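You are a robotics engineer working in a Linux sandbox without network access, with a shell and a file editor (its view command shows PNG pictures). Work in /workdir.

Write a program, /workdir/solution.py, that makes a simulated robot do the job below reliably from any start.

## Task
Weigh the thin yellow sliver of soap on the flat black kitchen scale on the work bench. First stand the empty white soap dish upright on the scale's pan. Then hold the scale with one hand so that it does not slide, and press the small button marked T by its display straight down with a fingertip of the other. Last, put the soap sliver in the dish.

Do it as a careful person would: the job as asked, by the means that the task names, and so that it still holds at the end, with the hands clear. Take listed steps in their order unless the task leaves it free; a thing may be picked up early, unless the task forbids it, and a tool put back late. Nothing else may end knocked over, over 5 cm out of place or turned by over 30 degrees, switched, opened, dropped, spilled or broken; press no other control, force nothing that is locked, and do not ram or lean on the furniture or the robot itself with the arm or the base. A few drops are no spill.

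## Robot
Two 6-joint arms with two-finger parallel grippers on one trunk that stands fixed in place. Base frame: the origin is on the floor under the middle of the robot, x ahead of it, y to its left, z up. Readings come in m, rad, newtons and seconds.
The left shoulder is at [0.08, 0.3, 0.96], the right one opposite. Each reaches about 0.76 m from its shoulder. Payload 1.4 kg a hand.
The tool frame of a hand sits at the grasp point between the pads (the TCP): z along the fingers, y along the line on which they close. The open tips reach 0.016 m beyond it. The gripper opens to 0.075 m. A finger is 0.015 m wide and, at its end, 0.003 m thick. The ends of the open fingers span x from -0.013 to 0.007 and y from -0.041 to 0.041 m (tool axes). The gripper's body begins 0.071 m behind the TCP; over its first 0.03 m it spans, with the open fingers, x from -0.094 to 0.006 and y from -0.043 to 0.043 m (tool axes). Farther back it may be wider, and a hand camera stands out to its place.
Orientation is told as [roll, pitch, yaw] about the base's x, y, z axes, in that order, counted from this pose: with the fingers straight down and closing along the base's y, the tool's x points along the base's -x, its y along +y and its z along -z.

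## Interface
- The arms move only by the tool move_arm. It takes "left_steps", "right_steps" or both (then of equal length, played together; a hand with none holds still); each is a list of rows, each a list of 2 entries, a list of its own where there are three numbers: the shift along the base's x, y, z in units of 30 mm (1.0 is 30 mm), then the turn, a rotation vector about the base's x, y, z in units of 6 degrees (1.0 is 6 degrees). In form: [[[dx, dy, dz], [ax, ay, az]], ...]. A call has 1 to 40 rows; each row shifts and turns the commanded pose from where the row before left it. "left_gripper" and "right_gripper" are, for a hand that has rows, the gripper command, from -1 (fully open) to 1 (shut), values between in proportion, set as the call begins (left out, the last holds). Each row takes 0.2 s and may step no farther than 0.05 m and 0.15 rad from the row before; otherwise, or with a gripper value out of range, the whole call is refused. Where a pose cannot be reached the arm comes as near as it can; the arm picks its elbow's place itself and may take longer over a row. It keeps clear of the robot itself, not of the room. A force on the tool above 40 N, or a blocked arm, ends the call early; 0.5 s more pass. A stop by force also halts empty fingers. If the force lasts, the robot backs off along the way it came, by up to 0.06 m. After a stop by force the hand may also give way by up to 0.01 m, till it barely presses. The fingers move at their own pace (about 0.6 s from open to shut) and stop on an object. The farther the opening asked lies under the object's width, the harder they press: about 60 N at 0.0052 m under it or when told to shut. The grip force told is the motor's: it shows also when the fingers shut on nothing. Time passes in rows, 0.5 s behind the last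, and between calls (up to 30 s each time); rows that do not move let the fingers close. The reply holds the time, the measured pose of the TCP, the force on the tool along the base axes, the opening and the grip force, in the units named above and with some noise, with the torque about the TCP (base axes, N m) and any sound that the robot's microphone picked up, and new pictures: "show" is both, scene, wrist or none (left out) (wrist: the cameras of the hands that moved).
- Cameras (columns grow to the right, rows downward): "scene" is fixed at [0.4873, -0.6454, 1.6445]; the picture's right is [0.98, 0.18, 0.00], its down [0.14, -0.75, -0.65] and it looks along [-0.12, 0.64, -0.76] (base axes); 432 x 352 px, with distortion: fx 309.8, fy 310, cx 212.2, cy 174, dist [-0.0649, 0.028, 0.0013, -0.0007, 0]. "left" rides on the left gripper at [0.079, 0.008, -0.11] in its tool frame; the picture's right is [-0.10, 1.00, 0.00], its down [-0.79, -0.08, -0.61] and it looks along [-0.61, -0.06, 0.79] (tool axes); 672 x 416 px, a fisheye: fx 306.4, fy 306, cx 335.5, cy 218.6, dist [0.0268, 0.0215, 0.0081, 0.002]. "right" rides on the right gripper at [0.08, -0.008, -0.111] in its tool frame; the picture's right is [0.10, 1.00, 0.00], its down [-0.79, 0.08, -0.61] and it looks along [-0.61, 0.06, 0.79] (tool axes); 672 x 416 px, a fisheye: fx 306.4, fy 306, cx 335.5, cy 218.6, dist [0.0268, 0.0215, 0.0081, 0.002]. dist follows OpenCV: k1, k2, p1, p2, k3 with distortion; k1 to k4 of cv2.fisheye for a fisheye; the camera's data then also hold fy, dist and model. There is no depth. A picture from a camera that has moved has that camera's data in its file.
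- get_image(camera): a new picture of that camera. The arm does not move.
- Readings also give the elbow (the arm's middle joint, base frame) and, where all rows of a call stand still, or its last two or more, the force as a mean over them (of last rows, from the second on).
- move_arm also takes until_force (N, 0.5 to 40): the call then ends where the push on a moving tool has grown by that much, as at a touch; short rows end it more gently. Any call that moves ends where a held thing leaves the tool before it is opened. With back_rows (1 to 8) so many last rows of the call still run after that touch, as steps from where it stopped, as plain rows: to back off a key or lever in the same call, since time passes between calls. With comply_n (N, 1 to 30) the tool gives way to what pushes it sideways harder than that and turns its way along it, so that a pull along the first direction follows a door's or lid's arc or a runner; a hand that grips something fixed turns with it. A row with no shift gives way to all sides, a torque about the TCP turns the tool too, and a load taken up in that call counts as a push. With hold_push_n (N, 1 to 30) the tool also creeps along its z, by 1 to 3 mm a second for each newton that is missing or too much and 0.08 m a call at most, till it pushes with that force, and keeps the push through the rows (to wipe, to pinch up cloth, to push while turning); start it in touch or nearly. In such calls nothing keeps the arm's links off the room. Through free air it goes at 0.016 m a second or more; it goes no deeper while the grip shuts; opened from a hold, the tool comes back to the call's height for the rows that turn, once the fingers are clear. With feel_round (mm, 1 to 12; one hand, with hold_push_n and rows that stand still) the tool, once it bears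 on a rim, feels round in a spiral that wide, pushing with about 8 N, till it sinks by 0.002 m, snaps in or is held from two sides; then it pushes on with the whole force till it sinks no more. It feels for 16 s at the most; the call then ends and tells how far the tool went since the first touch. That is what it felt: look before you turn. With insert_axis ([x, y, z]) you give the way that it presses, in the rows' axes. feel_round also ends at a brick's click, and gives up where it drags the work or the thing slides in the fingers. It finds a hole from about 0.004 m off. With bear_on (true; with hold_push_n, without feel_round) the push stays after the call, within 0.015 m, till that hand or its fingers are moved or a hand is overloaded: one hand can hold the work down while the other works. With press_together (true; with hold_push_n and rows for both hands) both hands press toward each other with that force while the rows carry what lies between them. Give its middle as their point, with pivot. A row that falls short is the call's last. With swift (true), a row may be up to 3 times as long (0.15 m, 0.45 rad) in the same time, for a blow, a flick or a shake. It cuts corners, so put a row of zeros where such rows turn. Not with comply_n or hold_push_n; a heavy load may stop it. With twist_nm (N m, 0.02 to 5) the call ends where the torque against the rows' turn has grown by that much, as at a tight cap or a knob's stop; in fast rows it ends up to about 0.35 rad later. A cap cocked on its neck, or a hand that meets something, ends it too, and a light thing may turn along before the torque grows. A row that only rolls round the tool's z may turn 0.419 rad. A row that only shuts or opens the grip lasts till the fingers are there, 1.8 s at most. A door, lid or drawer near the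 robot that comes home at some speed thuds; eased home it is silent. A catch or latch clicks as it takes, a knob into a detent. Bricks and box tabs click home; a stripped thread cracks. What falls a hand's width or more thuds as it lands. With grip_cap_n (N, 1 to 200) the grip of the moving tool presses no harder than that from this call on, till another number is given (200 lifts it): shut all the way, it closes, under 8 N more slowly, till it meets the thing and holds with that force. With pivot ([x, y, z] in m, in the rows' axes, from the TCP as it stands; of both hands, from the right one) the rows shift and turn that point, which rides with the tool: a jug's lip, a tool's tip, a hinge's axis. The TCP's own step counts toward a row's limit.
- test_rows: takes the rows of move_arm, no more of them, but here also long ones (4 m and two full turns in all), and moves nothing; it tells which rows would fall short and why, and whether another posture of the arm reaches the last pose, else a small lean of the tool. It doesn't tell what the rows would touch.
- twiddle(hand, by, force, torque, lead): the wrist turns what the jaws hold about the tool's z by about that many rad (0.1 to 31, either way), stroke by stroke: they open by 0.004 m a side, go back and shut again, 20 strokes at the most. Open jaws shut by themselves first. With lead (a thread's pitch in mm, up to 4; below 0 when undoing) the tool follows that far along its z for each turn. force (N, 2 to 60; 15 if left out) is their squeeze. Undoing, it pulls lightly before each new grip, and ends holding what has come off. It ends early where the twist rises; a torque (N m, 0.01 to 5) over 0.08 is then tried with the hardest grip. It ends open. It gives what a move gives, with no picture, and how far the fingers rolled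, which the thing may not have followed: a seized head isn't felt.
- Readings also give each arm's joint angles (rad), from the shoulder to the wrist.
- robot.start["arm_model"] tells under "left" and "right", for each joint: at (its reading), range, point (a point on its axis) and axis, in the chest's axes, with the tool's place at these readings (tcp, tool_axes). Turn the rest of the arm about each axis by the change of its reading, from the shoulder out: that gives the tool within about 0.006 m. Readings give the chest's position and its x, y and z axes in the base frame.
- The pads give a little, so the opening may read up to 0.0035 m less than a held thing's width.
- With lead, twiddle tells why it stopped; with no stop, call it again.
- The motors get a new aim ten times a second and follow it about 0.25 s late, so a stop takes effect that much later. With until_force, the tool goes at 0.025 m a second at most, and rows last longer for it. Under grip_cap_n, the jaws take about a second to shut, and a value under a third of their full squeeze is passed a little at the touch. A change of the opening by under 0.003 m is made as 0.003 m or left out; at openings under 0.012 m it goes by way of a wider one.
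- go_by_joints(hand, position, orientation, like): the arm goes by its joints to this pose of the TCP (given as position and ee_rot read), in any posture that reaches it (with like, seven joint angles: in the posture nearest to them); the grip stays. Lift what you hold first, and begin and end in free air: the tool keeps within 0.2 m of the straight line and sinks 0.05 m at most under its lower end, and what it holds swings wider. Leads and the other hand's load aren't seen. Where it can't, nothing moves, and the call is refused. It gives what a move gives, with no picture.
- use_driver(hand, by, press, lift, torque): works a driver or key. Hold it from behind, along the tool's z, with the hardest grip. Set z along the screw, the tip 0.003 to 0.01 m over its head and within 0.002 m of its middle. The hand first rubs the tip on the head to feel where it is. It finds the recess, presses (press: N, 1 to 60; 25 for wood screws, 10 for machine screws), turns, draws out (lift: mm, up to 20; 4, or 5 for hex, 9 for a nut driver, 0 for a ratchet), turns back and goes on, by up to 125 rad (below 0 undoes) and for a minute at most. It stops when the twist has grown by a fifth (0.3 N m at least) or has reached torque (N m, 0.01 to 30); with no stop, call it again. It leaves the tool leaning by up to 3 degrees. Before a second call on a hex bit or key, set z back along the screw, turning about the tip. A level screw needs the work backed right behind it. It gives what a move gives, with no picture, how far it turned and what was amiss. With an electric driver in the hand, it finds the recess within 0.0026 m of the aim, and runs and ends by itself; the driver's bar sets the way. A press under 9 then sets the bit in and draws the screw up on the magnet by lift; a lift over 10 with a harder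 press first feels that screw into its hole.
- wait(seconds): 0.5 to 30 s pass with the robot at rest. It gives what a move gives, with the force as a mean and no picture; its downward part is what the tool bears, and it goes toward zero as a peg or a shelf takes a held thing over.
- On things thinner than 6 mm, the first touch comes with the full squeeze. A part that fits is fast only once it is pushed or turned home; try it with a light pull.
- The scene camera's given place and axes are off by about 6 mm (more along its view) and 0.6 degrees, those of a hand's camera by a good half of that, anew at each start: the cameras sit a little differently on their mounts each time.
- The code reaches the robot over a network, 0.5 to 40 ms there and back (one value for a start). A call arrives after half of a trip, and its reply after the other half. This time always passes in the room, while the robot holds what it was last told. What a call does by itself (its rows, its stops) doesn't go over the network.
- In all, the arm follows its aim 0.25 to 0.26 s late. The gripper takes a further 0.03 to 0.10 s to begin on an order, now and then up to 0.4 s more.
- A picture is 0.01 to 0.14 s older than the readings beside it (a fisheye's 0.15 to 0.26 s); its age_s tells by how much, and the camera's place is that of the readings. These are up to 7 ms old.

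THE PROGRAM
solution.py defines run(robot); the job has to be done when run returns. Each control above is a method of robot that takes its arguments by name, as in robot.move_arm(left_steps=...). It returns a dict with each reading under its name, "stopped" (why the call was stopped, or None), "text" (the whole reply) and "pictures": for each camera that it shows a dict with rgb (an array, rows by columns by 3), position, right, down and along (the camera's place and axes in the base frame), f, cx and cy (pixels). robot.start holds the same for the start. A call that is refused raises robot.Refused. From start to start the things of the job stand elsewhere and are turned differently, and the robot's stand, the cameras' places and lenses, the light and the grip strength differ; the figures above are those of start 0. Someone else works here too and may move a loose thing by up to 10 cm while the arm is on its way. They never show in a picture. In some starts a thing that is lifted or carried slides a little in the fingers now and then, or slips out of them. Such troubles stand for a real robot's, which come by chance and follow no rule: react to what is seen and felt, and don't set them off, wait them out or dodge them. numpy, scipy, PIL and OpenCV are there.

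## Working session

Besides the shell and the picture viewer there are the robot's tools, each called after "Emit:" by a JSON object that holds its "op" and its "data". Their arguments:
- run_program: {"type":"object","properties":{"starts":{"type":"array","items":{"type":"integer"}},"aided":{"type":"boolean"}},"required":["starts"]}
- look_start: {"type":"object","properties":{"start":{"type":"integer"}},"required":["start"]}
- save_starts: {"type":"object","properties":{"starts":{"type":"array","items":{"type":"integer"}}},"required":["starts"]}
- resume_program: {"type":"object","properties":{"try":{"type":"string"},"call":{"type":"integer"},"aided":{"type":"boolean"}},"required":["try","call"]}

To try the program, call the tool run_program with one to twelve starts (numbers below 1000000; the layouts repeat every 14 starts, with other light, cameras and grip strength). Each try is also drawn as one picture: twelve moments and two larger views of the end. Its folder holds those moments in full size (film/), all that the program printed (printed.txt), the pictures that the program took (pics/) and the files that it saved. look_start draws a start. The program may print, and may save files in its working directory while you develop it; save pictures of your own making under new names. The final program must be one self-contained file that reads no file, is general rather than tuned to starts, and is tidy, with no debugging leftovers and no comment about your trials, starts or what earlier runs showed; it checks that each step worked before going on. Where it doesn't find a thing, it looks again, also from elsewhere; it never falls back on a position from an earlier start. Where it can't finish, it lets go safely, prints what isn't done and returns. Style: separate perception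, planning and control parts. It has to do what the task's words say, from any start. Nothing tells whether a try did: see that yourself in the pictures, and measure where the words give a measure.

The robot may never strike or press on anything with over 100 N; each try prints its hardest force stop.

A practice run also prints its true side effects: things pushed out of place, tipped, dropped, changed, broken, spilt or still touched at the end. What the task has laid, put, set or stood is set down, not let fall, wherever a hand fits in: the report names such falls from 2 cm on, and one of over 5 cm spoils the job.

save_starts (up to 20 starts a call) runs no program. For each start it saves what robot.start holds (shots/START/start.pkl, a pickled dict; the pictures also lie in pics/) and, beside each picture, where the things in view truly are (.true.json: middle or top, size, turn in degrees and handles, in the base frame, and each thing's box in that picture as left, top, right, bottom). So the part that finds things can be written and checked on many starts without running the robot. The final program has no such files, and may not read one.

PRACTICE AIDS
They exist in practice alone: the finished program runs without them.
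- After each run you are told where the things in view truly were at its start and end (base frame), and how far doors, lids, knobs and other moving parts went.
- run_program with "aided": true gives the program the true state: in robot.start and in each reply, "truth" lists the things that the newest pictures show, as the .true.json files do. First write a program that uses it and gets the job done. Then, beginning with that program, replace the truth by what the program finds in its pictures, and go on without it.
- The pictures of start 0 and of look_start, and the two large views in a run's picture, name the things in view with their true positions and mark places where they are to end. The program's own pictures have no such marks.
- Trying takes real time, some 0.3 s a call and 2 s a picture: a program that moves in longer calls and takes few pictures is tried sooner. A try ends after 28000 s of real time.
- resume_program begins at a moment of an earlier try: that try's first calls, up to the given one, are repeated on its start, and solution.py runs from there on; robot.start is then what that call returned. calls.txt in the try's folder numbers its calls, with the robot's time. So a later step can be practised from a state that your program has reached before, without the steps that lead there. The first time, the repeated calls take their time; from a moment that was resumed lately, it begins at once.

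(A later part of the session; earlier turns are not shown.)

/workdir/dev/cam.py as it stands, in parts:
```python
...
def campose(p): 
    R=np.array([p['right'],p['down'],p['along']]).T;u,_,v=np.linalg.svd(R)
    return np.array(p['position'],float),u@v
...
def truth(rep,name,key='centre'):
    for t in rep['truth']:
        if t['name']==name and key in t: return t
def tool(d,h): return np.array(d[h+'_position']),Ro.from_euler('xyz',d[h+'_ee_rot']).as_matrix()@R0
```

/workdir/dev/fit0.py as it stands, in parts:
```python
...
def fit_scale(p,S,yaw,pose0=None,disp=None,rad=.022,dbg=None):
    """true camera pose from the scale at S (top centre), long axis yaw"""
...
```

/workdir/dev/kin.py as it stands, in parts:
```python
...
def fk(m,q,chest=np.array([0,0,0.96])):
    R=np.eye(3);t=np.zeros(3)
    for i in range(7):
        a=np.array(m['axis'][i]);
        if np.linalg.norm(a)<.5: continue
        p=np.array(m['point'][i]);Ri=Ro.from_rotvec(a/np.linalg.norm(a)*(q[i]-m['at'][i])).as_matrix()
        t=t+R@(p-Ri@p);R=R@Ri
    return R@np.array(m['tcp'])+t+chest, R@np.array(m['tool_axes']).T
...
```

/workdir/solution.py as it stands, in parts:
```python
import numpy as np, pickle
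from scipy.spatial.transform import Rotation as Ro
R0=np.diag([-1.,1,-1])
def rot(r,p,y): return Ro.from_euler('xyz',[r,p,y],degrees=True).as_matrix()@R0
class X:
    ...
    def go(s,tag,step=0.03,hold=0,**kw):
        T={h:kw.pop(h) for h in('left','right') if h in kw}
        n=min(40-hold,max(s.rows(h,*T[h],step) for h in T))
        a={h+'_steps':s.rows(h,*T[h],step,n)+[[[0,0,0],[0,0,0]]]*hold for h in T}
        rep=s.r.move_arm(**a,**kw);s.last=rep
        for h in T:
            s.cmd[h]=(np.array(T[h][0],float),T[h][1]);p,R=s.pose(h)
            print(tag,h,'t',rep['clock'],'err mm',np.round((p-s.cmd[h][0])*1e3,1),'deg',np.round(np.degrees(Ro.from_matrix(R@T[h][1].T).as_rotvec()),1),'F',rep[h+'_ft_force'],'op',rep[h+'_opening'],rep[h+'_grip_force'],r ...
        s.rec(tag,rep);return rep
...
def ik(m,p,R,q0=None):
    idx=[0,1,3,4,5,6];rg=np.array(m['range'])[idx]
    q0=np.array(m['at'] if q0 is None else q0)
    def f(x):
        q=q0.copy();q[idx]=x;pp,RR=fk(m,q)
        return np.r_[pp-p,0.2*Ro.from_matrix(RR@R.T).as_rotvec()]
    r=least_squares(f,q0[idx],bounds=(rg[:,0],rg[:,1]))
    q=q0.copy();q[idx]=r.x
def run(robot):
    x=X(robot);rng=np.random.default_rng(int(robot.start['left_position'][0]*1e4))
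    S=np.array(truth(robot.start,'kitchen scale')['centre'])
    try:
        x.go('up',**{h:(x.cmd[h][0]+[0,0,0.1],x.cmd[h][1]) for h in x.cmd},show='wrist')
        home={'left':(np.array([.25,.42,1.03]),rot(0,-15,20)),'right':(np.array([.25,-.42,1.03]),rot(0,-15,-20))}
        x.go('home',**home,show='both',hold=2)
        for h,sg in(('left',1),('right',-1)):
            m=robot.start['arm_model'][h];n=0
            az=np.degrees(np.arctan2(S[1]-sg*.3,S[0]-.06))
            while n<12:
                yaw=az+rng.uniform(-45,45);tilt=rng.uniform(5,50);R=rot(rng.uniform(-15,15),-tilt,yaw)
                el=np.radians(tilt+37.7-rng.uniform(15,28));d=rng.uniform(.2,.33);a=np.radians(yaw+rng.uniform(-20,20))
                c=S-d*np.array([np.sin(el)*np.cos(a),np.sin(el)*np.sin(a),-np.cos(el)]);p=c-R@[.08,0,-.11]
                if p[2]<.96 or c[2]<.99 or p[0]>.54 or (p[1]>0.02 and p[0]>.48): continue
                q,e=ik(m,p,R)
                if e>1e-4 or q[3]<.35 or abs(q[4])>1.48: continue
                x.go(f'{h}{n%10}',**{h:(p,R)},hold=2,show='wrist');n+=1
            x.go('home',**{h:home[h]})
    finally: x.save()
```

Emit:
{"op": "run_program", "data": {"starts": [4,7,8,13,14,18], "aided": true}}

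```text
start 4: the program crashed; ended at 4 s after 2 calls; force stops 0; side effects: none; picture: runs/003_start4/film.png
truly, at the start (base frame, m): soap dish middle [0.485, 0.149, 0.883], turned 97.0 degrees; kitchen scale pan top [0.538, -0.02, 0.878], turned -90.0 degrees; kitchen scale middle [0.52, -0.02, 0.869], turned -90.0 degrees; kitchen scale tare button middle [0.434, -0.075, 0.879], slid to -0.0 (shut 0.0, open 0.002); soap sliver middle [0.41, -0.186, 0.866], turned 26.0 degrees; soap dish top [0.485, 0.149, 0.865], turned 97.0 degrees; folded glasses middle [0.66, 0.39, 0.881], turned -98.0 degrees; rechargeable battery middle [0.67, -0.22, 0.885], turned 90.0 degrees; rechargeable battery middle [0.65, -0.17, 0.885], turned 90.0 degrees; carbon monoxide alarm middle [0.701, -0.331, 0.899], turned -100.0 degrees; alarm test button middle [0.703, -0.312, 0.937], slid to -0.0 (shut 0.0, open 0.003); refill pot middle [0.68, -0.46, 0.9], turned 90.0 degrees; rechargeable battery middle [0.67, -0.12, 0.885], turned 90.0 degrees; measuring jug middle [0.7, 0.2, 0.932], turned -170.0 degrees; rechargeable battery middle [0.65, -0.07, 0.885], turned 90.0 degrees; travel pot middle [0.66, -0.545, 0.892], turned 90.0 degrees
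truly, at the end (base frame, m): soap dish middle [0.485, 0.149, 0.883], turned 97.0 degrees; kitchen scale pan top [0.538, -0.02, 0.878], turned -90.0 degrees; kitchen scale middle [0.52, -0.02, 0.869], turned -90.0 degrees; kitchen scale tare button middle [0.434, -0.075, 0.879], slid to -0.0 (shut 0.0, open 0.002); soap sliver middle [0.41, -0.186, 0.866], turned 26.0 degrees; soap dish top [0.485, 0.149, 0.865], turned 97.0 degrees; folded glasses middle [0.66, 0.39, 0.881], turned -98.0 degrees
truly, parts that move: kitchen scale tare button slides from 0 (shut) to 2 (open) mm: -0 at the start, -0 to -0 on the way, -0 at the end; alarm test button slides from 0 (shut) to 3 (open) mm: -0 at the start, -0 to -0 on the way, -0 at the end
up left t 1.3 err mm [-0.9  0.4 -3.8] deg [-0.   0.6 -0. ] F [-0.1, 0.2, -2.3] op 0.0751 0.1 None
up right t 1.3 err mm [-1.8 -0.6 -4.7] deg [0.  0.7 0. ] F [-0.9, -0.1, -2.2] op 0.0751 0.0 None
home left t 3.7 err mm [0.7 0.3 0. ] deg [0.3 0.4 0.1] F [2.3, 0.7, 0.7] op 0.0751 0.1 None
home right t 3.7 err mm [ 0.5 -0.2  0.4] deg [ 0.1  0.4 -0.1] F [2.7, 0.8, 2.1] op 0.0751 0.0 None
Traceback (most recent call last):
  File "solution.py", line 66, in run
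    q,e=ik(m,p,R)
    ^^^
TypeError: cannot unpack non-iterable NoneType object

start 7: the program crashed; ended at 4 s after 2 calls; force stops 0; side effects: none; picture: runs/003_start7/film.png
truly, at the start (base frame, m): soap dish middle [0.362, 0.23, 0.883], turned -161.0 degrees; kitchen scale pan top [0.488, -0.02, 0.878], turned -90.0 degrees; kitchen scale middle [0.47, -0.02, 0.869], turned -90.0 degrees; kitchen scale tare button middle [0.384, -0.075, 0.879], slid to -0.0 (shut 0.0, open 0.002); soap sliver middle [0.42, -0.251, 0.866], turned -115.0 degrees; soap dish top [0.362, 0.23, 0.865], turned -161.0 degrees; folded glasses middle [0.61, 0.39, 0.881], turned -98.0 degrees; measuring jug middle [0.65, 0.2, 0.932], turned -170.0 degrees; gum shield middle [0.713, 0.306, 0.867], turned 110.0 degrees; silver bangle middle [0.72, 0.4, 0.865], turned 90.0 degrees; ultrasonic start button middle [0.797, 0.32, 0.91], slid to -0.0 (shut 0.0, open 0.003); rechargeable battery middle [0.6, -0.17, 0.885], turned 90.0 degrees; rechargeable battery middle [0.62, -0.22, 0.885], turned 90.0 degrees; rechargeable battery middle [0.62, -0.02, 0.885], turned 90.0 degrees; carbon monoxide alarm middle [0.651, -0.331, 0.899], turned -100.0 degrees; refill pot middle [0.63, -0.46, 0.9], turned 90.0 degrees
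truly, at the end (base frame, m): soap dish middle [0.362, 0.23, 0.883], turned -161.0 degrees; kitchen scale pan top [0.488, -0.02, 0.878], turned -90.0 degrees; kitchen scale middle [0.47, -0.02, 0.869], turned -90.0 degrees; kitchen scale tare button middle [0.384, -0.075, 0.879], slid to -0.0 (shut 0.0, open 0.002); soap sliver middle [0.42, -0.251, 0.866], turned -115.0 degrees; soap dish top [0.362, 0.23, 0.865], turned -161.0 degrees; folded glasses middle [0.61, 0.39, 0.881], turned -98.0 degrees; travel pot middle [0.61, -0.545, 0.892], turned 90.0 degrees; refill pot middle [0.63, -0.46, 0.9], turned 90.0 degrees; carbon monoxide alarm middle [0.651, -0.331, 0.899], turned -100.0 degrees; pegs drawer middle [0.482, 0.62, 0.665], slid to 0.0 (shut 0.0, open 0.35); rechargeable battery middle [0.62, -0.22, 0.885], turned 90.0 degrees; soda cup middle [0.62, -0.64, 0.9], turned 90.0 degrees; plasters drawer middle [0.482, -0.62, 0.665], slid to 0.0 (shut 0.0, open 0.35); rechargeable battery middle [0.6, -0.17, 0.885], turned 90.0 degrees
truly, parts that move: kitchen scale tare button slides from 0 (shut) to 2 (open) mm: -0 at the start, -0 to -0 on the way, -0 at the end; ultrasonic start button slides from 0 (shut) to 3 (open) mm: -0 at the start, -0 to -0 on the way, -0 at the end; alarm test button slides from 0 (shut) to 3 (open) mm: -0 at the start, -0 to -0 on the way, -0 at the end; pegs drawer slides from 0 (shut) to 350 (open) mm: 0 at the start, 0 to 0 on the way, 0 at the end; plasters drawer slides from 0 (shut) to 350 (open) mm: 0 at the start, 0 to 0 on the way, 0 at the end
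up left t 0.9 err mm [  1.5   0.7 -51.9] deg [-0.  -1.3  0.1] F [2.3, -0.5, 1.1] op 0.075 0.0 None
up right t 0.9 err mm [ -1.4  -0.5 -53.9] deg [ 0.   0.7 -0.1] F [-1.2, 0.3, -2.4] op 0.075 0.1 None
home left t 3.9 err mm [  0.8   1.4 -57.1] deg [ 0.2 -0.2  0.3] F [3.0, 1.2, 1.1] op 0.075 0.1 None
home right t 3.9 err mm [ -0.5   0.2 -50.7] deg [0.2 0.6 0. ] F [0.8, -0.9, -0.8] op 0.075 0.1 None
Traceback (most recent call last):
  File "solution.py", line 66, in run
    q,e=ik(m,p,R)
    ^^^
TypeError: cannot unpack non-iterable NoneType object

start 8: the program crashed; ended at 4 s after 2 calls; force stops 0; side effects: none; picture: runs/003_start8/film.png
truly, at the start (base frame, m): soap dish middle [0.509, 0.152, 0.883], turned -2.0 degrees; kitchen scale pan top [0.588, -0.02, 0.878], turned -90.0 degrees; kitchen scale middle [0.57, -0.02, 0.869], turned -90.0 degrees; kitchen scale tare button middle [0.484, -0.075, 0.879], slid to -0.0 (shut 0.0, open 0.002); soap sliver middle [0.529, -0.185, 0.866], turned -22.0 degrees; soap dish top [0.509, 0.152, 0.865], turned -2.0 degrees; folded glasses middle [0.71, 0.39, 0.881], turned -98.0 degrees; rechargeable battery middle [0.7, -0.17, 0.885], turned 90.0 degrees; rechargeable battery middle [0.72, -0.22, 0.885], turned 90.0 degrees; carbon monoxide alarm middle [0.751, -0.331, 0.899], turned -100.0 degrees; alarm test button middle [0.753, -0.312, 0.937], slid to -0.0 (shut 0.0, open 0.003); refill pot middle [0.73, -0.46, 0.9], turned 90.0 degrees; rechargeable battery middle [0.72, -0.12, 0.885], turned 90.0 degrees; measuring jug middle [0.75, 0.2, 0.932], turned -170.0 degrees; rechargeable battery middle [0.7, -0.07, 0.885], turned 90.0 degrees; travel pot middle [0.71, -0.545, 0.892],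 turned 90.0 degrees
truly, at the end (base frame, m): soap dish middle [0.509, 0.152, 0.883], turned -2.0 degrees; kitchen scale pan top [0.588, -0.02, 0.878], turned -90.0 degrees; kitchen scale middle [0.57, -0.02, 0.869], turned -90.0 degrees; kitchen scale tare button middle [0.484, -0.075, 0.879], slid to -0.0 (shut 0.0, open 0.002); soap sliver middle [0.529, -0.185, 0.866], turned -22.0 degrees; soap dish top [0.509, 0.152, 0.865], turned -2.0 degrees
truly, parts that move: kitchen scale tare button slides from 0 (shut) to 2 (open) mm: -0 at the start, -0 to -0 on the way, -0 at the end; alarm test button slides from 0 (shut) to 3 (open) mm: -0 at the start, -0 to -0 on the way, -0 at the end
up left t 1.4 err mm [-0.6 -1.  -5. ] deg [ 0.   0.7 -0.1] F [-2.5, 0.9, -2.7] op 0.0752 0.0 None
up right t 1.4 err mm [-0.6 -0.3 -4.6] deg [-0.   0.8 -0.1] F [-2.5, -0.1, -1.7] op 0.0752 0.1 None
home left t 3.7 err mm [ 0.3  0.8 -0.1] deg [0.3 0.1 0.1] F [2.9, 1.7, 1.7] op 0.0752 0.1 None
home right t 3.7 err mm [ 1.6 -3.1 -0.7] deg [-0.4  0.4 -0.2] F [3.2, -1.3, 2.1] op 0.0752 0.0 None
Traceback (most recent call last):
  File "solution.py", line 66, in run
    q,e=ik(m,p,R)
    ^^^
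TypeError: cannot unpack non-iterable NoneType object

start 13: the program crashed; ended at 4 s after 2 calls; force stops 0; side effects: none; picture: runs/003_start13/film.png
truly, at the start (base frame, m): soap dish middle [0.445, 0.207, 0.883], turned 138.0 degrees; kitchen scale pan top [0.588, -0.07, 0.878], turned -90.0 degrees; kitchen scale middle [0.57, -0.07, 0.869], turned -90.0 degrees; kitchen scale tare button middle [0.484, -0.125, 0.879], slid to -0.0 (shut 0.0, open 0.002); soap sliver middle [0.453, -0.283, 0.866], turned 164.0 degrees; soap dish top [0.445, 0.207, 0.865], turned 138.0 degrees; rechargeable battery middle [0.7, -0.22, 0.885], turned 90.0 degrees; rechargeable battery middle [0.72, -0.27, 0.885], turned 90.0 degrees; rechargeable battery middle [0.72, -0.17, 0.885], turned 90.0 degrees; rechargeable battery middle [0.7, -0.12, 0.885], turned 90.0 degrees; carbon monoxide alarm middle [0.751, -0.381, 0.899], turned -100.0 degrees; alarm test button middle [0.753, -0.362, 0.937], slid to -0.0 (shut 0.0, open 0.003); dental drawer middle [0.582, -0.05, 0.665], slid to 0.0 (shut 0.0, open 0.35); folded glasses middle [0.71, 0.34, 0.881], turned -98.0 degrees; refill pot middle [0.73, -0.51, 0.9], turned 90.0 degrees; rechargeable battery middle [0.72, -0.07, 0.885], turned 90.0 degrees
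truly, at the end (base frame, m): soap dish middle [0.445, 0.207, 0.883], turned 138.0 degrees; kitchen scale pan top [0.588, -0.07, 0.878], turned -90.0 degrees; kitchen scale middle [0.57, -0.07, 0.869], turned -90.0 degrees; kitchen scale tare button middle [0.484, -0.125, 0.879], slid to -0.0 (shut 0.0, open 0.002); soap sliver middle [0.453, -0.283, 0.866], turned 164.0 degrees; soap dish top [0.445, 0.207, 0.865], turned 138.0 degrees
truly, parts that move: kitchen scale tare button slides from 0 (shut) to 2 (open) mm: -0 at the start, -0 to -0 on the way, -0 at the end; alarm test button slides from 0 (shut) to 3 (open) mm: -0 at the start, -0 to -0 on the way, -0 at the end; dental drawer slides from 0 (shut) to 350 (open) mm: 0 at the start, 0 to 0 on the way, 0 at the end; alarm battery cover turns from 0 (shut) to 165 (open) degrees: 165 at the start, 165 to 165 on the way, 165 at the end
up left t 1.4 err mm [ 0.2  0.8 -5. ] deg [0.1 0.8 0.2] F [-0.2, -0.3, -2.6] op 0.075 0.1 None
up right t 1.4 err mm [-0.2 -1.  -5.4] deg [-0.   0.6  0. ] F [-1.4, 0.7, -1.8] op 0.075 0.1 None
home left t 3.7 err mm [-1.8 -0.8 -1.6] deg [-0.   0.4  0.4] F [1.3, 0.3, 0.5] op 0.075 0.0 None
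home right t 3.7 err mm [ 1.7 -2.1  0.1] deg [-0.8 -0.3 -0.3] F [2.4, 0.1, 1.9] op 0.075 0.0 None
Traceback (most recent call last):
  File "solution.py", line 66, in run
    q,e=ik(m,p,R)
    ^^^
TypeError: cannot unpack non-iterable NoneType object

start 14: the program crashed; ended at 4 s after 2 calls; force stops 0; side effects: none; picture: runs/003_start14/film.png
truly, at the start (base frame, m): soap dish middle [0.493, 0.178, 0.883], turned -13.0 degrees; kitchen scale pan top [0.538, -0.07, 0.878], turned -90.0 degrees; kitchen scale middle [0.52, -0.07, 0.869], turned -90.0 degrees; kitchen scale tare button middle [0.434, -0.125, 0.879], slid to -0.0 (shut 0.0, open 0.002); soap sliver middle [0.422, -0.364, 0.866], turned 126.0 degrees; soap dish top [0.493, 0.178, 0.865], turned -13.0 degrees; folded glasses middle [0.66, 0.34, 0.881], turned -98.0 degrees; measuring jug middle [0.7, 0.15, 0.932], turned -170.0 degrees; rechargeable battery middle [0.65, -0.22, 0.885], turned 90.0 degrees; rechargeable battery middle [0.67, -0.27, 0.885], turned 90.0 degrees; pegs drawer middle [0.532, 0.57, 0.665], slid to 0.0 (shut 0.0, open 0.35); silver bangle middle [0.77, 0.35, 0.865], turned 90.0 degrees; rechargeable battery middle [0.67, -0.17, 0.885], turned 90.0 degrees; rechargeable battery middle [0.65, -0.12, 0.885], turned 90.0 degrees; dental drawer middle [0.532, -0.05, 0.665], slid to 0.0 (shut 0.0, open 0.35); carbon monoxide alarm middle [0.701, -0.381, 0.899], turned -100.0 degrees
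truly, at the end (base frame, m): soap dish middle [0.493, 0.178, 0.883], turned -13.0 degrees; kitchen scale pan top [0.538, -0.07, 0.878], turned -90.0 degrees; kitchen scale middle [0.52, -0.07, 0.869], turned -90.0 degrees; kitchen scale tare button middle [0.434, -0.125, 0.879], slid to -0.0 (shut 0.0, open 0.002); soap sliver middle [0.422, -0.364, 0.866], turned 126.0 degrees; soap dish top [0.493, 0.178, 0.865], turned -13.0 degrees; folded glasses middle [0.66, 0.34, 0.881], turned -98.0 degrees
truly, parts that move: kitchen scale tare button slides from 0 (shut) to 2 (open) mm: -0 at the start, -0 to -0 on the way, -0 at the end; pegs drawer slides from 0 (shut) to 350 (open) mm: 0 at the start, 0 to 0 on the way, 0 at the end; dental drawer slides from 0 (shut) to 350 (open) mm: 0 at the start, 0 to 0 on the way, 0 at the end; alarm test button slides from 0 (shut) to 3 (open) mm: -0 at the start, -0 to -0 on the way, -0 at the end
up left t 1.3 err mm [-1.2 -0.4 -4.7] deg [ 0.   0.8 -0.1] F [-1.6, 0.4, -2.5] op 0.0752 0.0 None
up right t 1.3 err mm [-2.  -0.1 -4. ] deg [-0.   0.6 -0.1] F [-0.8, 0.2, -3.3] op 0.0752 0.0 None
home left t 3.7 err mm [ 0.7  0.7 -0.2] deg [0.6 0.2 0.3] F [1.2, 1.7, 2.9] op 0.0752 0.0 None
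home right t 3.7 err mm [-3.7  0.8 -1.7] deg [ 0.2  1.1 -0.5] F [1.7, 0.0, -0.7] op 0.0752 0.1 None
Traceback (most recent call last):
  File "solution.py", line 66, in run
    q,e=ik(m,p,R)
    ^^^
TypeError: cannot unpack non-iterable NoneType object

start 18: the program crashed; ended at 4 s after 2 calls; force stops 0; side effects: none; picture: runs/003_start18/film.png
truly, at the start (base frame, m): soap dish middle [0.485, 0.149, 0.883], turned 97.0 degrees; kitchen scale pan top [0.538, -0.02, 0.878], turned -90.0 degrees; kitchen scale middle [0.52, -0.02, 0.869], turned -90.0 degrees; kitchen scale tare button middle [0.434, -0.075, 0.879], slid to -0.0 (shut 0.0, open 0.002); soap sliver middle [0.41, -0.186, 0.866], turned 26.0 degrees; soap dish top [0.485, 0.149, 0.865], turned 97.0 degrees; folded glasses middle [0.66, 0.39, 0.881], turned -98.0 degrees; rechargeable battery middle [0.67, -0.22, 0.885], turned 90.0 degrees; rechargeable battery middle [0.65, -0.17, 0.885], turned 90.0 degrees; carbon monoxide alarm middle [0.701, -0.331, 0.899], turned -100.0 degrees; alarm test button middle [0.703, -0.312, 0.937], slid to -0.0 (shut 0.0, open 0.003); refill pot middle [0.68, -0.46, 0.9], turned 90.0 degrees; rechargeable battery middle [0.67, -0.12, 0.885], turned 90.0 degrees; measuring jug middle [0.7, 0.2, 0.932], turned -170.0 degrees; rechargeable battery middle [0.65, -0.07, 0.885], turned 90.0 degrees; travel pot middle [0.66, -0.545, 0.892], turned 90.0 degrees
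truly, at the end (base frame, m): soap dish middle [0.485, 0.149, 0.883], turned 97.0 degrees; kitchen scale pan top [0.538, -0.02, 0.878], turned -90.0 degrees; kitchen scale middle [0.52, -0.02, 0.869], turned -90.0 degrees; kitchen scale tare button middle [0.434, -0.075, 0.879], slid to -0.0 (shut 0.0, open 0.002); soap sliver middle [0.41, -0.186, 0.866], turned 26.0 degrees; soap dish top [0.485, 0.149, 0.865], turned 97.0 degrees; folded glasses middle [0.66, 0.39, 0.881], turned -98.0 degrees
truly, parts that move: kitchen scale tare button slides from 0 (shut) to 2 (open) mm: -0 at the start, -0 to -0 on the way, -0 at the end; alarm test button slides from 0 (shut) to 3 (open) mm: -0 at the start, -0 to -0 on the way, -0 at the end
up left t 1.3 err mm [-1.5 -0.4 -5.4] deg [-0.1  0.9 -0. ] F [-2.7, 0.9, -3.7] op 0.0751 0.0 None
up right t 1.3 err mm [-1.  -1.  -2.8] deg [ 0.   0.7 -0. ] F [-1.6, 0.5, -3.0] op 0.0751 0.1 None
home left t 3.7 err mm [ 1.1 -2.  -3.3] deg [-0.   0.4  0. ] F [2.9, 0.1, 2.9] op 0.0751 0.0 None
home right t 3.7 err mm [1.3 2.1 0.4] deg [-0.1  0.4 -0.2] F [2.4, -0.7, 2.2] op 0.0751 0.0 None
Traceback (most recent call last):
  File "solution.py", line 66, in run
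    q,e=ik(m,p,R)
    ^^^
TypeError: cannot unpack non-iterable NoneType object
```

```bash
cd /workdir; python3 -c "
import pickle
L=pickle.load(open('runs/003_start7/log.pkl','rb'))
print(L[1]['text']);print([k for k in L[1]])
"; cat runs/003_start7/calls.txt | cut -c1-300
python3 - <<'E'
s=open('solution.py').read()
s=s.replace("    q=q0.copy();q[idx]=r.x\n","    q=q0.copy();q[idx]=r.x\n    return q,np.linalg.norm(r.fun)\n") if "q[idx]=r.x\n" in s else s
s=s.replace("x.cmd[h][0]+[0,0,0.1]","np.r_[min(x.cmd[h][0][0],.42),x.cmd[h][0][1],.97]").replace("            print(tag,h,","            if np.linalg.norm(p-s.cmd[h][0])>.012 or rep['stopped']: print(tag,h,")
open('solution.py','w').write(s)
E
grep -n -A10 "^def ik" solution.py
```

```text
clock: 0.9
left_position: [0.4992, 0.3038, 0.9328]
left_ee_rot: [0.005, -0.026, 0.0]
left_ft_force: [2.3, -0.5, 1.1]
left_ft_torque: [0.0, -0.03, 0.03]
left_opening: 0.075
left_grip_force: 0.0
left_joint angles: [-0.005, 0.923, 0.0, 0.668, 1.524, 1.576, -0.005]
left_elbow: [0.2911, 0.3011, 1.1189]
left hand out of reach, approached as far as the arm can: row 2 (row 2: joint 4 at its end (1 is at the shoulder); short by 0.007 m and 0.0 rad)
right_position: [0.3039, -0.3026, 0.9306]
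right_ee_rot: [-0.005, 0.012, -0.002]
right_ft_force: [-1.2, 0.3, -2.4]
right_ft_torque: [-0.03, -0.04, 0.01]
right_opening: 0.075
right_grip_force: 0.1
right_joint angles: [-0.007, 0.091, 0.0, 1.929, 1.133, 1.576, -0.003]
right_elbow: [0.104, -0.2997, 1.2229]
left joints allow a turn about the tool's z of: [2.094, -2.094]
right joints allow a turn about the tool's z of: [2.094, -2.094]
chest position: [-0.0, -0.0, 0.96]
chest axes: [[1.0, 0.0, 0.0], [0.0, 1.0, 0.0], [0.0, 0.0, 1.0]]
['stopped', 'text', 'clock', 'left_position', 'left_ee_rot', 'left_ft_force', 'left_ft_torque', 'left_opening', 'left_grip_force', 'left_joint angles', 'left_elbow', 'left hand out of reach, approached as far as the arm can', 'right_position', 'right_ee_rot', 'right_ft_force', 'right_ft_torque', 'right_opening', 'right_grip_force', 'right_joint angles', 'right_elbow', "left joints allow a turn about the tool's z of", "right joints allow a turn about the tool's z of", 'chest position', 'chest axes', 'truth', 'pictures', 'tag', 'cmd']
1 0.9 s move_arm
2 3.9 s move_arm
43:def ik(m,p,R,q0=None):
44-    idx=[0,1,3,4,5,6];rg=np.array(m['range'])[idx]
45-    q0=np.array(m['at'] if q0 is None else q0)
46-    def f(x):
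47-        q=q0.copy();q[idx]=x;pp,RR=fk(m,q)
48-        return np.r_[pp-p,0.2*Ro.from_matrix(RR@R.T).as_rotvec()]
49-    r=least_squares(f,q0[idx],bounds=(rg[:,0],rg[:,1]))
50-    q=q0.copy();q[idx]=r.x
51-    return q,np.linalg.norm(r.fun)
52-def run(robot):
53-    x=X(robot);rng=np.random.default_rng(int(robot.start['left_position'][0]*1e4))
```

```bash
cd /workdir; cat > dev/mock.py <<'E'
import pickle,json,sys,runpy,numpy as np
from scipy.spatial.transform import Rotation as Ro
class Mock:
    class Refused(Exception): pass
    def __init__(s,n):
        s.start=pickle.load(open(f'/workdir/shots/{n}/start.pkl','rb'));s.start['truth']=json.load(open(f'/workdir/shots/{n}/pics/000_scene.true.json'))['things'];s.cur=dict(s.start)
    def move_arm(s,**k):
        s.cur=dict(s.cur)
        for h in('left','right'):
            rows=k.get(h+'_steps',[]);assert len(rows)<=40
            for d,a in rows:
                assert np.linalg.norm(d)*.03<=.05 and np.radians(np.linalg.norm(a)*6)<=.15
                s.cur[h+'_position']=list(np.array(s.cur[h+'_position'])+np.array(d)*.03)
                s.cur[h+'_ee_rot']=list((Ro.from_rotvec(np.radians(np.array(a)*6))*Ro.from_euler('xyz',s.cur[h+'_ee_rot'])).as_euler('xyz'))
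        return s.cur
    def get_image(s,camera): return s.cur
    def wait(s,seconds): return s.cur
if __name__=='__main__':
    import os;f=runpy.run_path('/workdir/solution.py')['run'];os.chdir('/tmp');f(Mock(int(sys.argv[1])));print('mock ok')
E
sed -i 's/^    q=q0.copy();q\[idx\]=r.x$/    q=q0.copy();q[idx]=r.x/' solution.py
python3 - <<'E'
s=open('solution.py').read()
s=s.replace("import numpy as np, pickle\n","import numpy as np, pickle\nfrom scipy.optimize import least_squares\n",1)
s=s.replace("                x.go(f'{h}{n%10}'","                p0,Rc=x.cmd[h];dr=Ro.from_matrix(R@Rc.T).as_rotvec()\n                if max(ik(m,p0+(p-p0)*u,Ro.from_rotvec(dr*u).as_matrix()@Rc)[1] for u in(.25,.5,.75))>1e-4: continue\n                x.go(f'{h}{n%10}'")
open('solution.py','w').write(s)
E
time python3 dev/mock.py 13; python3 dev/mock.py 7
```

```text
mock ok
mock ok
real	0m2.170s
user	0m2.268s
sys	0m0.034s
```

Emit:
{"op": "run_program", "data": {"starts": [4,7,8,13,14], "aided": true}}

```text
start 4: the program ran to its end; ended at 65 s after 28 calls; force stops 0; side effects: none; picture: runs/004_start4/film.png
truly, at the start (base frame, m): soap dish middle [0.485, 0.149, 0.883], turned 97.0 degrees; kitchen scale pan top [0.538, -0.02, 0.878], turned -90.0 degrees; kitchen scale middle [0.52, -0.02, 0.869], turned -90.0 degrees; kitchen scale tare button middle [0.434, -0.075, 0.879], slid to -0.0 (shut 0.0, open 0.002); soap sliver middle [0.41, -0.186, 0.866], turned 26.0 degrees; soap dish top [0.485, 0.149, 0.865], turned 97.0 degrees; folded glasses middle [0.66, 0.39, 0.881], turned -98.0 degrees; rechargeable battery middle [0.67, -0.22, 0.885], turned 90.0 degrees; rechargeable battery middle [0.65, -0.17, 0.885], turned 90.0 degrees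; carbon monoxide alarm middle [0.701, -0.331, 0.899], turned -100.0 degrees; alarm test button middle [0.703, -0.312, 0.937], slid to -0.0 (shut 0.0, open 0.003); refill pot middle [0.68, -0.46, 0.9], turned 90.0 degrees; rechargeable battery middle [0.67, -0.12, 0.885], turned 90.0 degrees; measuring jug middle [0.7, 0.2, 0.932], turned -170.0 degrees; rechargeable battery middle [0.65, -0.07, 0.885], turned 90.0 degrees; travel pot middle [0.66, -0.545, 0.892], turned 90.0 degrees
truly, at the end (base frame, m): soap dish middle [0.485, 0.149, 0.883], turned 97.0 degrees; kitchen scale pan top [0.538, -0.02, 0.878], turned -90.0 degrees; kitchen scale middle [0.52, -0.02, 0.869], turned -90.0 degrees; kitchen scale tare button middle [0.434, -0.075, 0.879], slid to -0.0 (shut 0.0, open 0.002); soap sliver middle [0.41, -0.186, 0.866], turned 26.0 degrees; soap dish top [0.485, 0.149, 0.865], turned 97.0 degrees; folded glasses middle [0.66, 0.39, 0.881], turned -98.0 degrees
truly, parts that move: kitchen scale tare button slides from 0 (shut) to 2 (open) mm: -0 at the start, -0 to -0 on the way, -0 at the end; alarm test button slides from 0 (shut) to 3 (open) mm: -0 at the start, -0 to -0 on the way, -0 at the end; dental drawer slides from 0 (shut) to 350 (open) mm: 0 at the start, 0 to 0 on the way, 0 at the end; tester contact slides from 0 (shut) to 2 (open) mm: -0 at the start, -0 to -0 on the way, -0 at the end; tester probe arm turns from 0 (shut) to 105 (open) degrees: 100 at the start, 100 to 100 on the way, 100 at the end

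start 7: the program ran to its end; ended at 66 s after 28 calls; force stops 0; side effects: none; picture: runs/004_start7/film.png
truly, at the start (base frame, m): soap dish middle [0.362, 0.23, 0.883], turned -161.0 degrees; kitchen scale pan top [0.488, -0.02, 0.878], turned -90.0 degrees; kitchen scale middle [0.47, -0.02, 0.869], turned -90.0 degrees; kitchen scale tare button middle [0.384, -0.075, 0.879], slid to -0.0 (shut 0.0, open 0.002); soap sliver middle [0.42, -0.251, 0.866], turned -115.0 degrees; soap dish top [0.362, 0.23, 0.865], turned -161.0 degrees; folded glasses middle [0.61, 0.39, 0.881], turned -98.0 degrees; measuring jug middle [0.65, 0.2, 0.932], turned -170.0 degrees; gum shield middle [0.713, 0.306, 0.867], turned 110.0 degrees; silver bangle middle [0.72, 0.4, 0.865], turned 90.0 degrees; ultrasonic start button middle [0.797, 0.32, 0.91], slid to -0.0 (shut 0.0, open 0.003); rechargeable battery middle [0.6, -0.17, 0.885], turned 90.0 degrees; rechargeable battery middle [0.62, -0.22, 0.885], turned 90.0 degrees; rechargeable battery middle [0.62, -0.02, 0.885], turned 90.0 degrees; carbon monoxide alarm middle [0.651, -0.331, 0.899], turned -100.0 degrees; refill pot middle [0.63, -0.46, 0.9], turned 90.0 degrees
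truly, at the end (base frame, m): soap dish middle [0.362, 0.23, 0.883], turned -161.0 degrees; kitchen scale pan top [0.488, -0.02, 0.878], turned -90.0 degrees; kitchen scale middle [0.47, -0.02, 0.869], turned -90.0 degrees; kitchen scale tare button middle [0.384, -0.075, 0.879], slid to -0.0 (shut 0.0, open 0.002); soap sliver middle [0.42, -0.251, 0.866], turned -115.0 degrees; soap dish top [0.362, 0.23, 0.865], turned -161.0 degrees; folded glasses middle [0.61, 0.39, 0.881], turned -98.0 degrees; refill pot middle [0.63, -0.46, 0.9], turned 90.0 degrees; travel pot middle [0.61, -0.545, 0.892], turned 90.0 degrees; carbon monoxide alarm middle [0.651, -0.331, 0.899], turned -100.0 degrees; rechargeable battery middle [0.62, -0.22, 0.885], turned 90.0 degrees
truly, parts that move: kitchen scale tare button slides from 0 (shut) to 2 (open) mm: -0 at the start, -0 to -0 on the way, -0 at the end; ultrasonic start button slides from 0 (shut) to 3 (open) mm: -0 at the start, -0 to -0 on the way, -0 at the end; alarm test button slides from 0 (shut) to 3 (open) mm: -0 at the start, -0 to -0 on the way, -0 at the end; dental drawer slides from 0 (shut) to 350 (open) mm: 0 at the start, 0 to 0 on the way, 0 at the end; tester contact slides from 0 (shut) to 2 (open) mm: -0 at the start, -0 to -0 on the way, -0 at the end; tester probe arm turns from 0 (shut) to 105 (open) degrees: 100 at the start, 100 to 100 on the way, 100 at the end

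start 8: the program ran to its end; ended at 68 s after 28 calls; force stops 0; side effects: none; picture: runs/004_start8/film.png
truly, at the start (base frame, m): soap dish middle [0.509, 0.152, 0.883], turned -2.0 degrees; kitchen scale pan top [0.588, -0.02, 0.878], turned -90.0 degrees; kitchen scale middle [0.57, -0.02, 0.869], turned -90.0 degrees; kitchen scale tare button middle [0.484, -0.075, 0.879], slid to -0.0 (shut 0.0, open 0.002); soap sliver middle [0.529, -0.185, 0.866], turned -22.0 degrees; soap dish top [0.509, 0.152, 0.865], turned -2.0 degrees; folded glasses middle [0.71, 0.39, 0.881], turned -98.0 degrees; rechargeable battery middle [0.7, -0.17, 0.885], turned 90.0 degrees; rechargeable battery middle [0.72, -0.22, 0.885], turned 90.0 degrees; carbon monoxide alarm middle [0.751, -0.331, 0.899], turned -100.0 degrees; alarm test button middle [0.753, -0.312, 0.937], slid to -0.0 (shut 0.0, open 0.003); refill pot middle [0.73, -0.46, 0.9], turned 90.0 degrees; rechargeable battery middle [0.72, -0.12, 0.885], turned 90.0 degrees; measuring jug middle [0.75, 0.2, 0.932], turned -170.0 degrees; rechargeable battery middle [0.7, -0.07, 0.885], turned 90.0 degrees; travel pot middle [0.71, -0.545, 0.892], turned 90.0 degrees
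truly, at the end (base frame, m): soap dish middle [0.509, 0.152, 0.883], turned -2.0 degrees; kitchen scale pan top [0.588, -0.02, 0.878], turned -90.0 degrees; kitchen scale middle [0.57, -0.02, 0.869], turned -90.0 degrees; kitchen scale tare button middle [0.484, -0.075, 0.879], slid to -0.0 (shut 0.0, open 0.002); soap sliver middle [0.529, -0.185, 0.866], turned -22.0 degrees; soap dish top [0.509, 0.152, 0.865], turned -2.0 degrees
truly, parts that move: kitchen scale tare button slides from 0 (shut) to 2 (open) mm: -0 at the start, -0 to -0 on the way, -0 at the end; alarm test button slides from 0 (shut) to 3 (open) mm: -0 at the start, -0 to -0 on the way, -0 at the end; dental drawer slides from 0 (shut) to 350 (open) mm: 0 at the start, 0 to 0 on the way, 0 at the end

start 13: the program ran to its end; ended at 69 s after 28 calls; force stops 0; side effects: none; picture: runs/004_start13/film.png
truly, at the start (base frame, m): soap dish middle [0.445, 0.207, 0.883], turned 138.0 degrees; kitchen scale pan top [0.588, -0.07, 0.878], turned -90.0 degrees; kitchen scale middle [0.57, -0.07, 0.869], turned -90.0 degrees; kitchen scale tare button middle [0.484, -0.125, 0.879], slid to -0.0 (shut 0.0, open 0.002); soap sliver middle [0.453, -0.283, 0.866], turned 164.0 degrees; soap dish top [0.445, 0.207, 0.865], turned 138.0 degrees; rechargeable battery middle [0.7, -0.22, 0.885], turned 90.0 degrees; rechargeable battery middle [0.72, -0.27, 0.885], turned 90.0 degrees; rechargeable battery middle [0.72, -0.17, 0.885], turned 90.0 degrees; rechargeable battery middle [0.7, -0.12, 0.885], turned 90.0 degrees; carbon monoxide alarm middle [0.751, -0.381, 0.899], turned -100.0 degrees; alarm test button middle [0.753, -0.362, 0.937], slid to -0.0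 (shut 0.0, open 0.003); dental drawer middle [0.582, -0.05, 0.665], slid to 0.0 (shut 0.0, open 0.35); folded glasses middle [0.71, 0.34, 0.881], turned -98.0 degrees; refill pot middle [0.73, -0.51, 0.9], turned 90.0 degrees; rechargeable battery middle [0.72, -0.07, 0.885], turned 90.0 degrees
truly, at the end (base frame, m): soap dish middle [0.486, 0.176, 0.883], turned 138.0 degrees; kitchen scale pan top [0.588, -0.07, 0.878], turned -90.0 degrees; kitchen scale middle [0.57, -0.07, 0.869], turned -90.0 degrees; kitchen scale tare button middle [0.484, -0.125, 0.879], slid to -0.0 (shut 0.0, open 0.002); soap sliver middle [0.453, -0.283, 0.866], turned 164.0 degrees; soap dish top [0.486, 0.176, 0.865], turned 138.0 degrees
truly, parts that move: kitchen scale tare button slides from 0 (shut) to 2 (open) mm: -0 at the start, -0 to -0 on the way, -0 at the end; alarm test button slides from 0 (shut) to 3 (open) mm: -0 at the start, -0 to -0 on the way, -0 at the end; dental drawer slides from 0 (shut) to 350 (open) mm: 0 at the start, 0 to 0 on the way, 0 at the end; tester probe arm turns from 0 (shut) to 105 (open) degrees: 100 at the start, 100 to 100 on the way, 100 at the end
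right3 right t 48.0 err mm [ -1.7  -1.9 -12.1] deg [-0.1  1.2  0.3] F [-2.2, -1.4, -3.6] op 0.075 0.1 None

start 14: the program ran to its end; ended at 66 s after 28 calls; force stops 0; side effects: none; picture: runs/004_start14/film.png
truly, at the start (base frame, m): soap dish middle [0.493, 0.178, 0.883], turned -13.0 degrees; kitchen scale pan top [0.538, -0.07, 0.878], turned -90.0 degrees; kitchen scale middle [0.52, -0.07, 0.869], turned -90.0 degrees; kitchen scale tare button middle [0.434, -0.125, 0.879], slid to -0.0 (shut 0.0, open 0.002); soap sliver middle [0.422, -0.364, 0.866], turned 126.0 degrees; soap dish top [0.493, 0.178, 0.865], turned -13.0 degrees; folded glasses middle [0.66, 0.34, 0.881], turned -98.0 degrees; measuring jug middle [0.7, 0.15, 0.932], turned -170.0 degrees; rechargeable battery middle [0.65, -0.22, 0.885], turned 90.0 degrees; rechargeable battery middle [0.67, -0.27, 0.885], turned 90.0 degrees; pegs drawer middle [0.532, 0.57, 0.665], slid to 0.0 (shut 0.0, open 0.35); silver bangle middle [0.77, 0.35, 0.865], turned 90.0 degrees; rechargeable battery middle [0.67, -0.17, 0.885], turned 90.0 degrees; rechargeable battery middle [0.65, -0.12, 0.885], turned 90.0 degrees; dental drawer middle [0.532, -0.05, 0.665], slid to 0.0 (shut 0.0, open 0.35); carbon monoxide alarm middle [0.701, -0.381, 0.899], turned -100.0 degrees
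truly, at the end (base frame, m): soap dish middle [0.493, 0.178, 0.883], turned -13.0 degrees; kitchen scale pan top [0.538, -0.07, 0.878], turned -90.0 degrees; kitchen scale middle [0.52, -0.07, 0.869], turned -90.0 degrees; kitchen scale tare button middle [0.434, -0.125, 0.879], slid to -0.0 (shut 0.0, open 0.002); soap sliver middle [0.422, -0.364, 0.866], turned 126.0 degrees; soap dish top [0.493, 0.178, 0.865], turned -13.0 degrees; folded glasses middle [0.66, 0.34, 0.881], turned -98.0 degrees
truly, parts that move: kitchen scale tare button slides from 0 (shut) to 2 (open) mm: -0 at the start, -0 to -0 on the way, -0 at the end; pegs drawer slides from 0 (shut) to 350 (open) mm: 0 at the start, 0 to 0 on the way, 0 at the end; dental drawer slides from 0 (shut) to 350 (open) mm: 0 at the start, 0 to 0 on the way, 0 at the end; alarm test button slides from 0 (shut) to 3 (open) mm: -0 at the start, -0 to -0 on the way, -0 at the end; tester probe arm turns from 0 (shut) to 105 (open) degrees: 100 at the start, 100 to 100 on the way, 100 at the end
```

```bash
cd /workdir; cat > dev/a3.py <<'E'
import sys;sys.path.insert(0,'dev')
from fit0 import *
import glob
out={}
for f in sorted(glob.glob('runs/004_*/log.pkl')):
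    L=pickle.load(open(f,'rb'));S=np.array(truth(L[0],'kitchen scale')['centre'])+[0,0,.009]
    for d in L:
        h=d['tag'][:-1]
        if h not in('left','right'):continue
        p=d['pictures'][h]
        pose,n,med=fit_scale(p,S,0,disp=np.array([-.0865,0,.0125,.031]),rad=.02)
        c,C=campose(p);tp,tR=tool(d,h);dR=pose[1]@C.T
        if n>130: out.setdefault((f,h),[]).append(dict(q=np.array(d[h+'_joint angles']),pose=pose,nom=(c,C),tool=(tp,tR),m=L[0]['arm_model'][h],n=n,F=d[h+'_ft_force']))
pickle.dump(out,open('dev/poses.pkl','wb'))
E
python3 dev/a3.py
cat > dev/a4.py <<'E'
import sys;sys.path.insert(0,'dev')
from cam import *
from kin import fk
out=pickle.load(open('dev/poses.pkl','rb'));idx=[0,1,3,4,5,6]
np.set_printoptions(linewidth=200,suppress=True,precision=1)
def pred(o,x):
    q=o['q'].copy();p0,R0_=fk(o['m'],q);q[idx]+=x[:6];p1,R1=fk(o['m'],q)
    tp,tR=o['tool'];c,C=o['nom'];ct=tR.T@(c-tp)+x[6:9];Ct=Ro.from_rotvec(x[9:12]).as_matrix()@tR.T@C
    P=tp+p1-p0;R=R1@R0_.T@tR
    return P+R@ct,R@Ct
for k,O in out.items():
    def res(x):
        r=[]
        for o in O:
            c,C=pred(o,x);r.append(np.r_[(o['pose'][0]-c)*1e3,np.degrees(Ro.from_matrix(o['pose'][1]@C.T).as_rotvec())*4])
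        return np.array(r)
    s=least_squares(lambda x:np.r_[res(x).ravel(),x[:6]/.05,x[6:9]/.002,x[9:]/.005],np.zeros(12),loss='soft_l1');r=res(s.x)
    fkerr=max(np.linalg.norm(fk(o['m'],o['q'])[0]-o['tool'][0]) for o in O)
    print(k[0][9:17],k[1][0],len(O),'dq',np.degrees(s.x[:6]),'mount',s.x[6:9]*1e3,np.degrees(s.x[9:]),'rms',r[:,:3].std(0),r[:,3:].std(0)/4,'raw',res(s.x*0)[:,:3].std(0),round(fkerr*1e3,1))
E
python3 dev/a4.py
```

```text
start13/ l 12 dq [-0.4  0.3  1.1  0.  -0.1  1.4] mount [  2.1  -0.2 -10.7] [ 0.3 -0.1  0. ] rms [1.  0.8 1.2] [0.2 0.1 0.1] raw [2.  4.2 1.8] 0.5
start13/ r 10 dq [ 1.4 -2.7  3.2 -4.6  1.2 -1.4] mount [ 4.1  1.2 -6. ] [ 0.4 -0.1 -0.1] rms [1.9 1.6 3.3] [0.3 0.5 0.1] raw [3.1 3.3 2.8] 0.7
start14/ l 12 dq [-0.7 -0.1  0.8  0.7 -0.5  2. ] mount [ 5.7 -0.4 -1.5] [0.3 0.  0. ] rms [1.  1.2 0.6] [0.2 0.1 0.1] raw [1.5 3.7 1.8] 1.2
start14/ r 12 dq [-0.9  0.9  0.1  1.5 -0.4 -0.8] mount [-4.4 -0.   1.2] [-0.3 -0.2 -0. ] rms [0.8 1.4 1.5] [0.3 0.2 0.1] raw [1.5 1.9 1.2] 0.8
start4/l l 12 dq [-1.5  1.4 -0.6  3.6 -0.8  0.2] mount [-2.6  1.2 -4.9] [ 1.1  0.2 -0.1] rms [1.4 2.  1.7] [0.2 0.2 0.1] raw [1.  1.9 2. ] 0.9
start4/l r 12 dq [-1.2  1.9 -1.6  3.6 -1.3 -1.9] mount [ 2.1  0.9 -3.8] [-0.8 -0.3 -0.1] rms [0.9 1.7 1.7] [0.2 0.1 0.2] raw [1.  1.7 2.2] 0.9
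start7/l l 12 dq [-1.1  0.3  0.7  0.3 -2.3 -0.3] mount [-0.3  4.5 -1. ] [ 0.4 -0.8 -0.1] rms [0.9 1.1 0.8] [0.2 0.1 0.2] raw [1.7 1.  0.9] 0.9
start7/l r 12 dq [ 0.1 -1.   0.8 -1.3 -0.5 -0.3] mount [ 2.   1.8 -0.7] [ 0.  -0.4 -0.1] rms [0.7 1.4 2.4] [0.1 0.1 0.1] raw [0.9 1.5 1.4] 1.0
start8/l l 12 dq [-0.7 -0.5  0.3  0.5 -1.7  0.6] mount [ 7.8 -1.2 -3.1] [-0.1  0.1  0. ] rms [0.9 0.7 0.5] [0.1 0.1 0.2] raw [1.3 3.3 1. ] 0.8
start8/l r 12 dq [-0.7  1.  -0.7  1.9 -0.6 -1.2] mount [-0.7  2.2 -6.3] [-0.5 -0.3 -0.1] rms [0.9 1.6 1.1] [0.2 0.1 0.1] raw [0.8 1.9 1.1] 0.8
```

```bash
cd /workdir; cat > dev/a5.py <<'E'
import sys;sys.path.insert(0,'dev')
from cam import *
np.set_printoptions(linewidth=200,suppress=True,precision=4)
for s in (0,1,2,3,7,13):
    d=pickle.load(open(f'shots/{s}/start.pkl','rb'))
    for h in('left','right'):
        p=d['pictures'][h];t,R=tool(d,h);c,C=campose(p);print(s,h,R.T@(c-t),(R.T@C)[:,2],p['f'],p['cx'],p['cy'],p['dist'][:2])
L=pickle.load(open('runs/002_start0/log.pkl','rb'))
D={d['tag']:d for d in L};hs=[d for d in L if d['tag']=='home']
g=lambda im:cv2.resize((255*(im[150:416,130:540]/255.)**.55).astype(np.uint8),None,fx=2.3,fy=2.3,interpolation=cv2.INTER_CUBIC)
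cv2.imwrite('dev/w.png',np.hstack([g(L[0]['pictures']['left']['rgb']),g(hs[0]['pictures']['left']['rgb'])])[...,::-1])
E
python3 dev/a5.py
```

```text
0 left [ 0.08    0.0083 -0.1101] [-0.6082 -0.0584  0.7916] 306.4 335.5 218.6 [0.0268 0.0215]
0 right [ 0.08   -0.008  -0.1102] [-0.6074  0.0611  0.7921] 306.4 335.5 218.6 [0.0268 0.0215]
1 left [ 0.0797  0.0073 -0.1112] [-0.6083 -0.0597  0.7915] 306.4 335.5 218.6 [0.0268 0.0215]
1 right [ 0.0811 -0.0079 -0.1098] [-0.6076  0.061   0.7919] 306.4 335.5 218.6 [0.0268 0.0215]
2 left [ 0.0812  0.007  -0.111 ] [-0.6082 -0.0601  0.7915] 306.4 335.5 218.6 [0.0268 0.0215]
2 right [ 0.0803 -0.0075 -0.1097] [-0.6082  0.0602  0.7915] 306.4 335.5 218.6 [0.0268 0.0215]
3 left [ 0.081   0.0072 -0.1113] [-0.6087 -0.0609  0.791 ] 306.4 335.5 218.6 [0.0268 0.0215]
3 right [ 0.08   -0.0072 -0.11  ] [-0.6102  0.0578  0.7902] 306.4 335.5 218.6 [0.0268 0.0215]
7 left [ 0.0807  0.0068 -0.111 ] [-0.6094 -0.0582  0.7907] 306.4 335.5 218.6 [0.0268 0.0215]
7 right [ 0.0803 -0.0075 -0.1101] [-0.6079  0.0603  0.7917] 306.4 335.5 218.6 [0.0268 0.0215]
13 left [ 0.0814  0.0086 -0.1113] [-0.6105 -0.0581  0.7899] 306.4 335.5 218.6 [0.0268 0.0215]
13 right [ 0.08   -0.0083 -0.1099] [-0.6102  0.0606  0.7899] 306.4 335.5 218.6 [0.0268 0.0215]
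```

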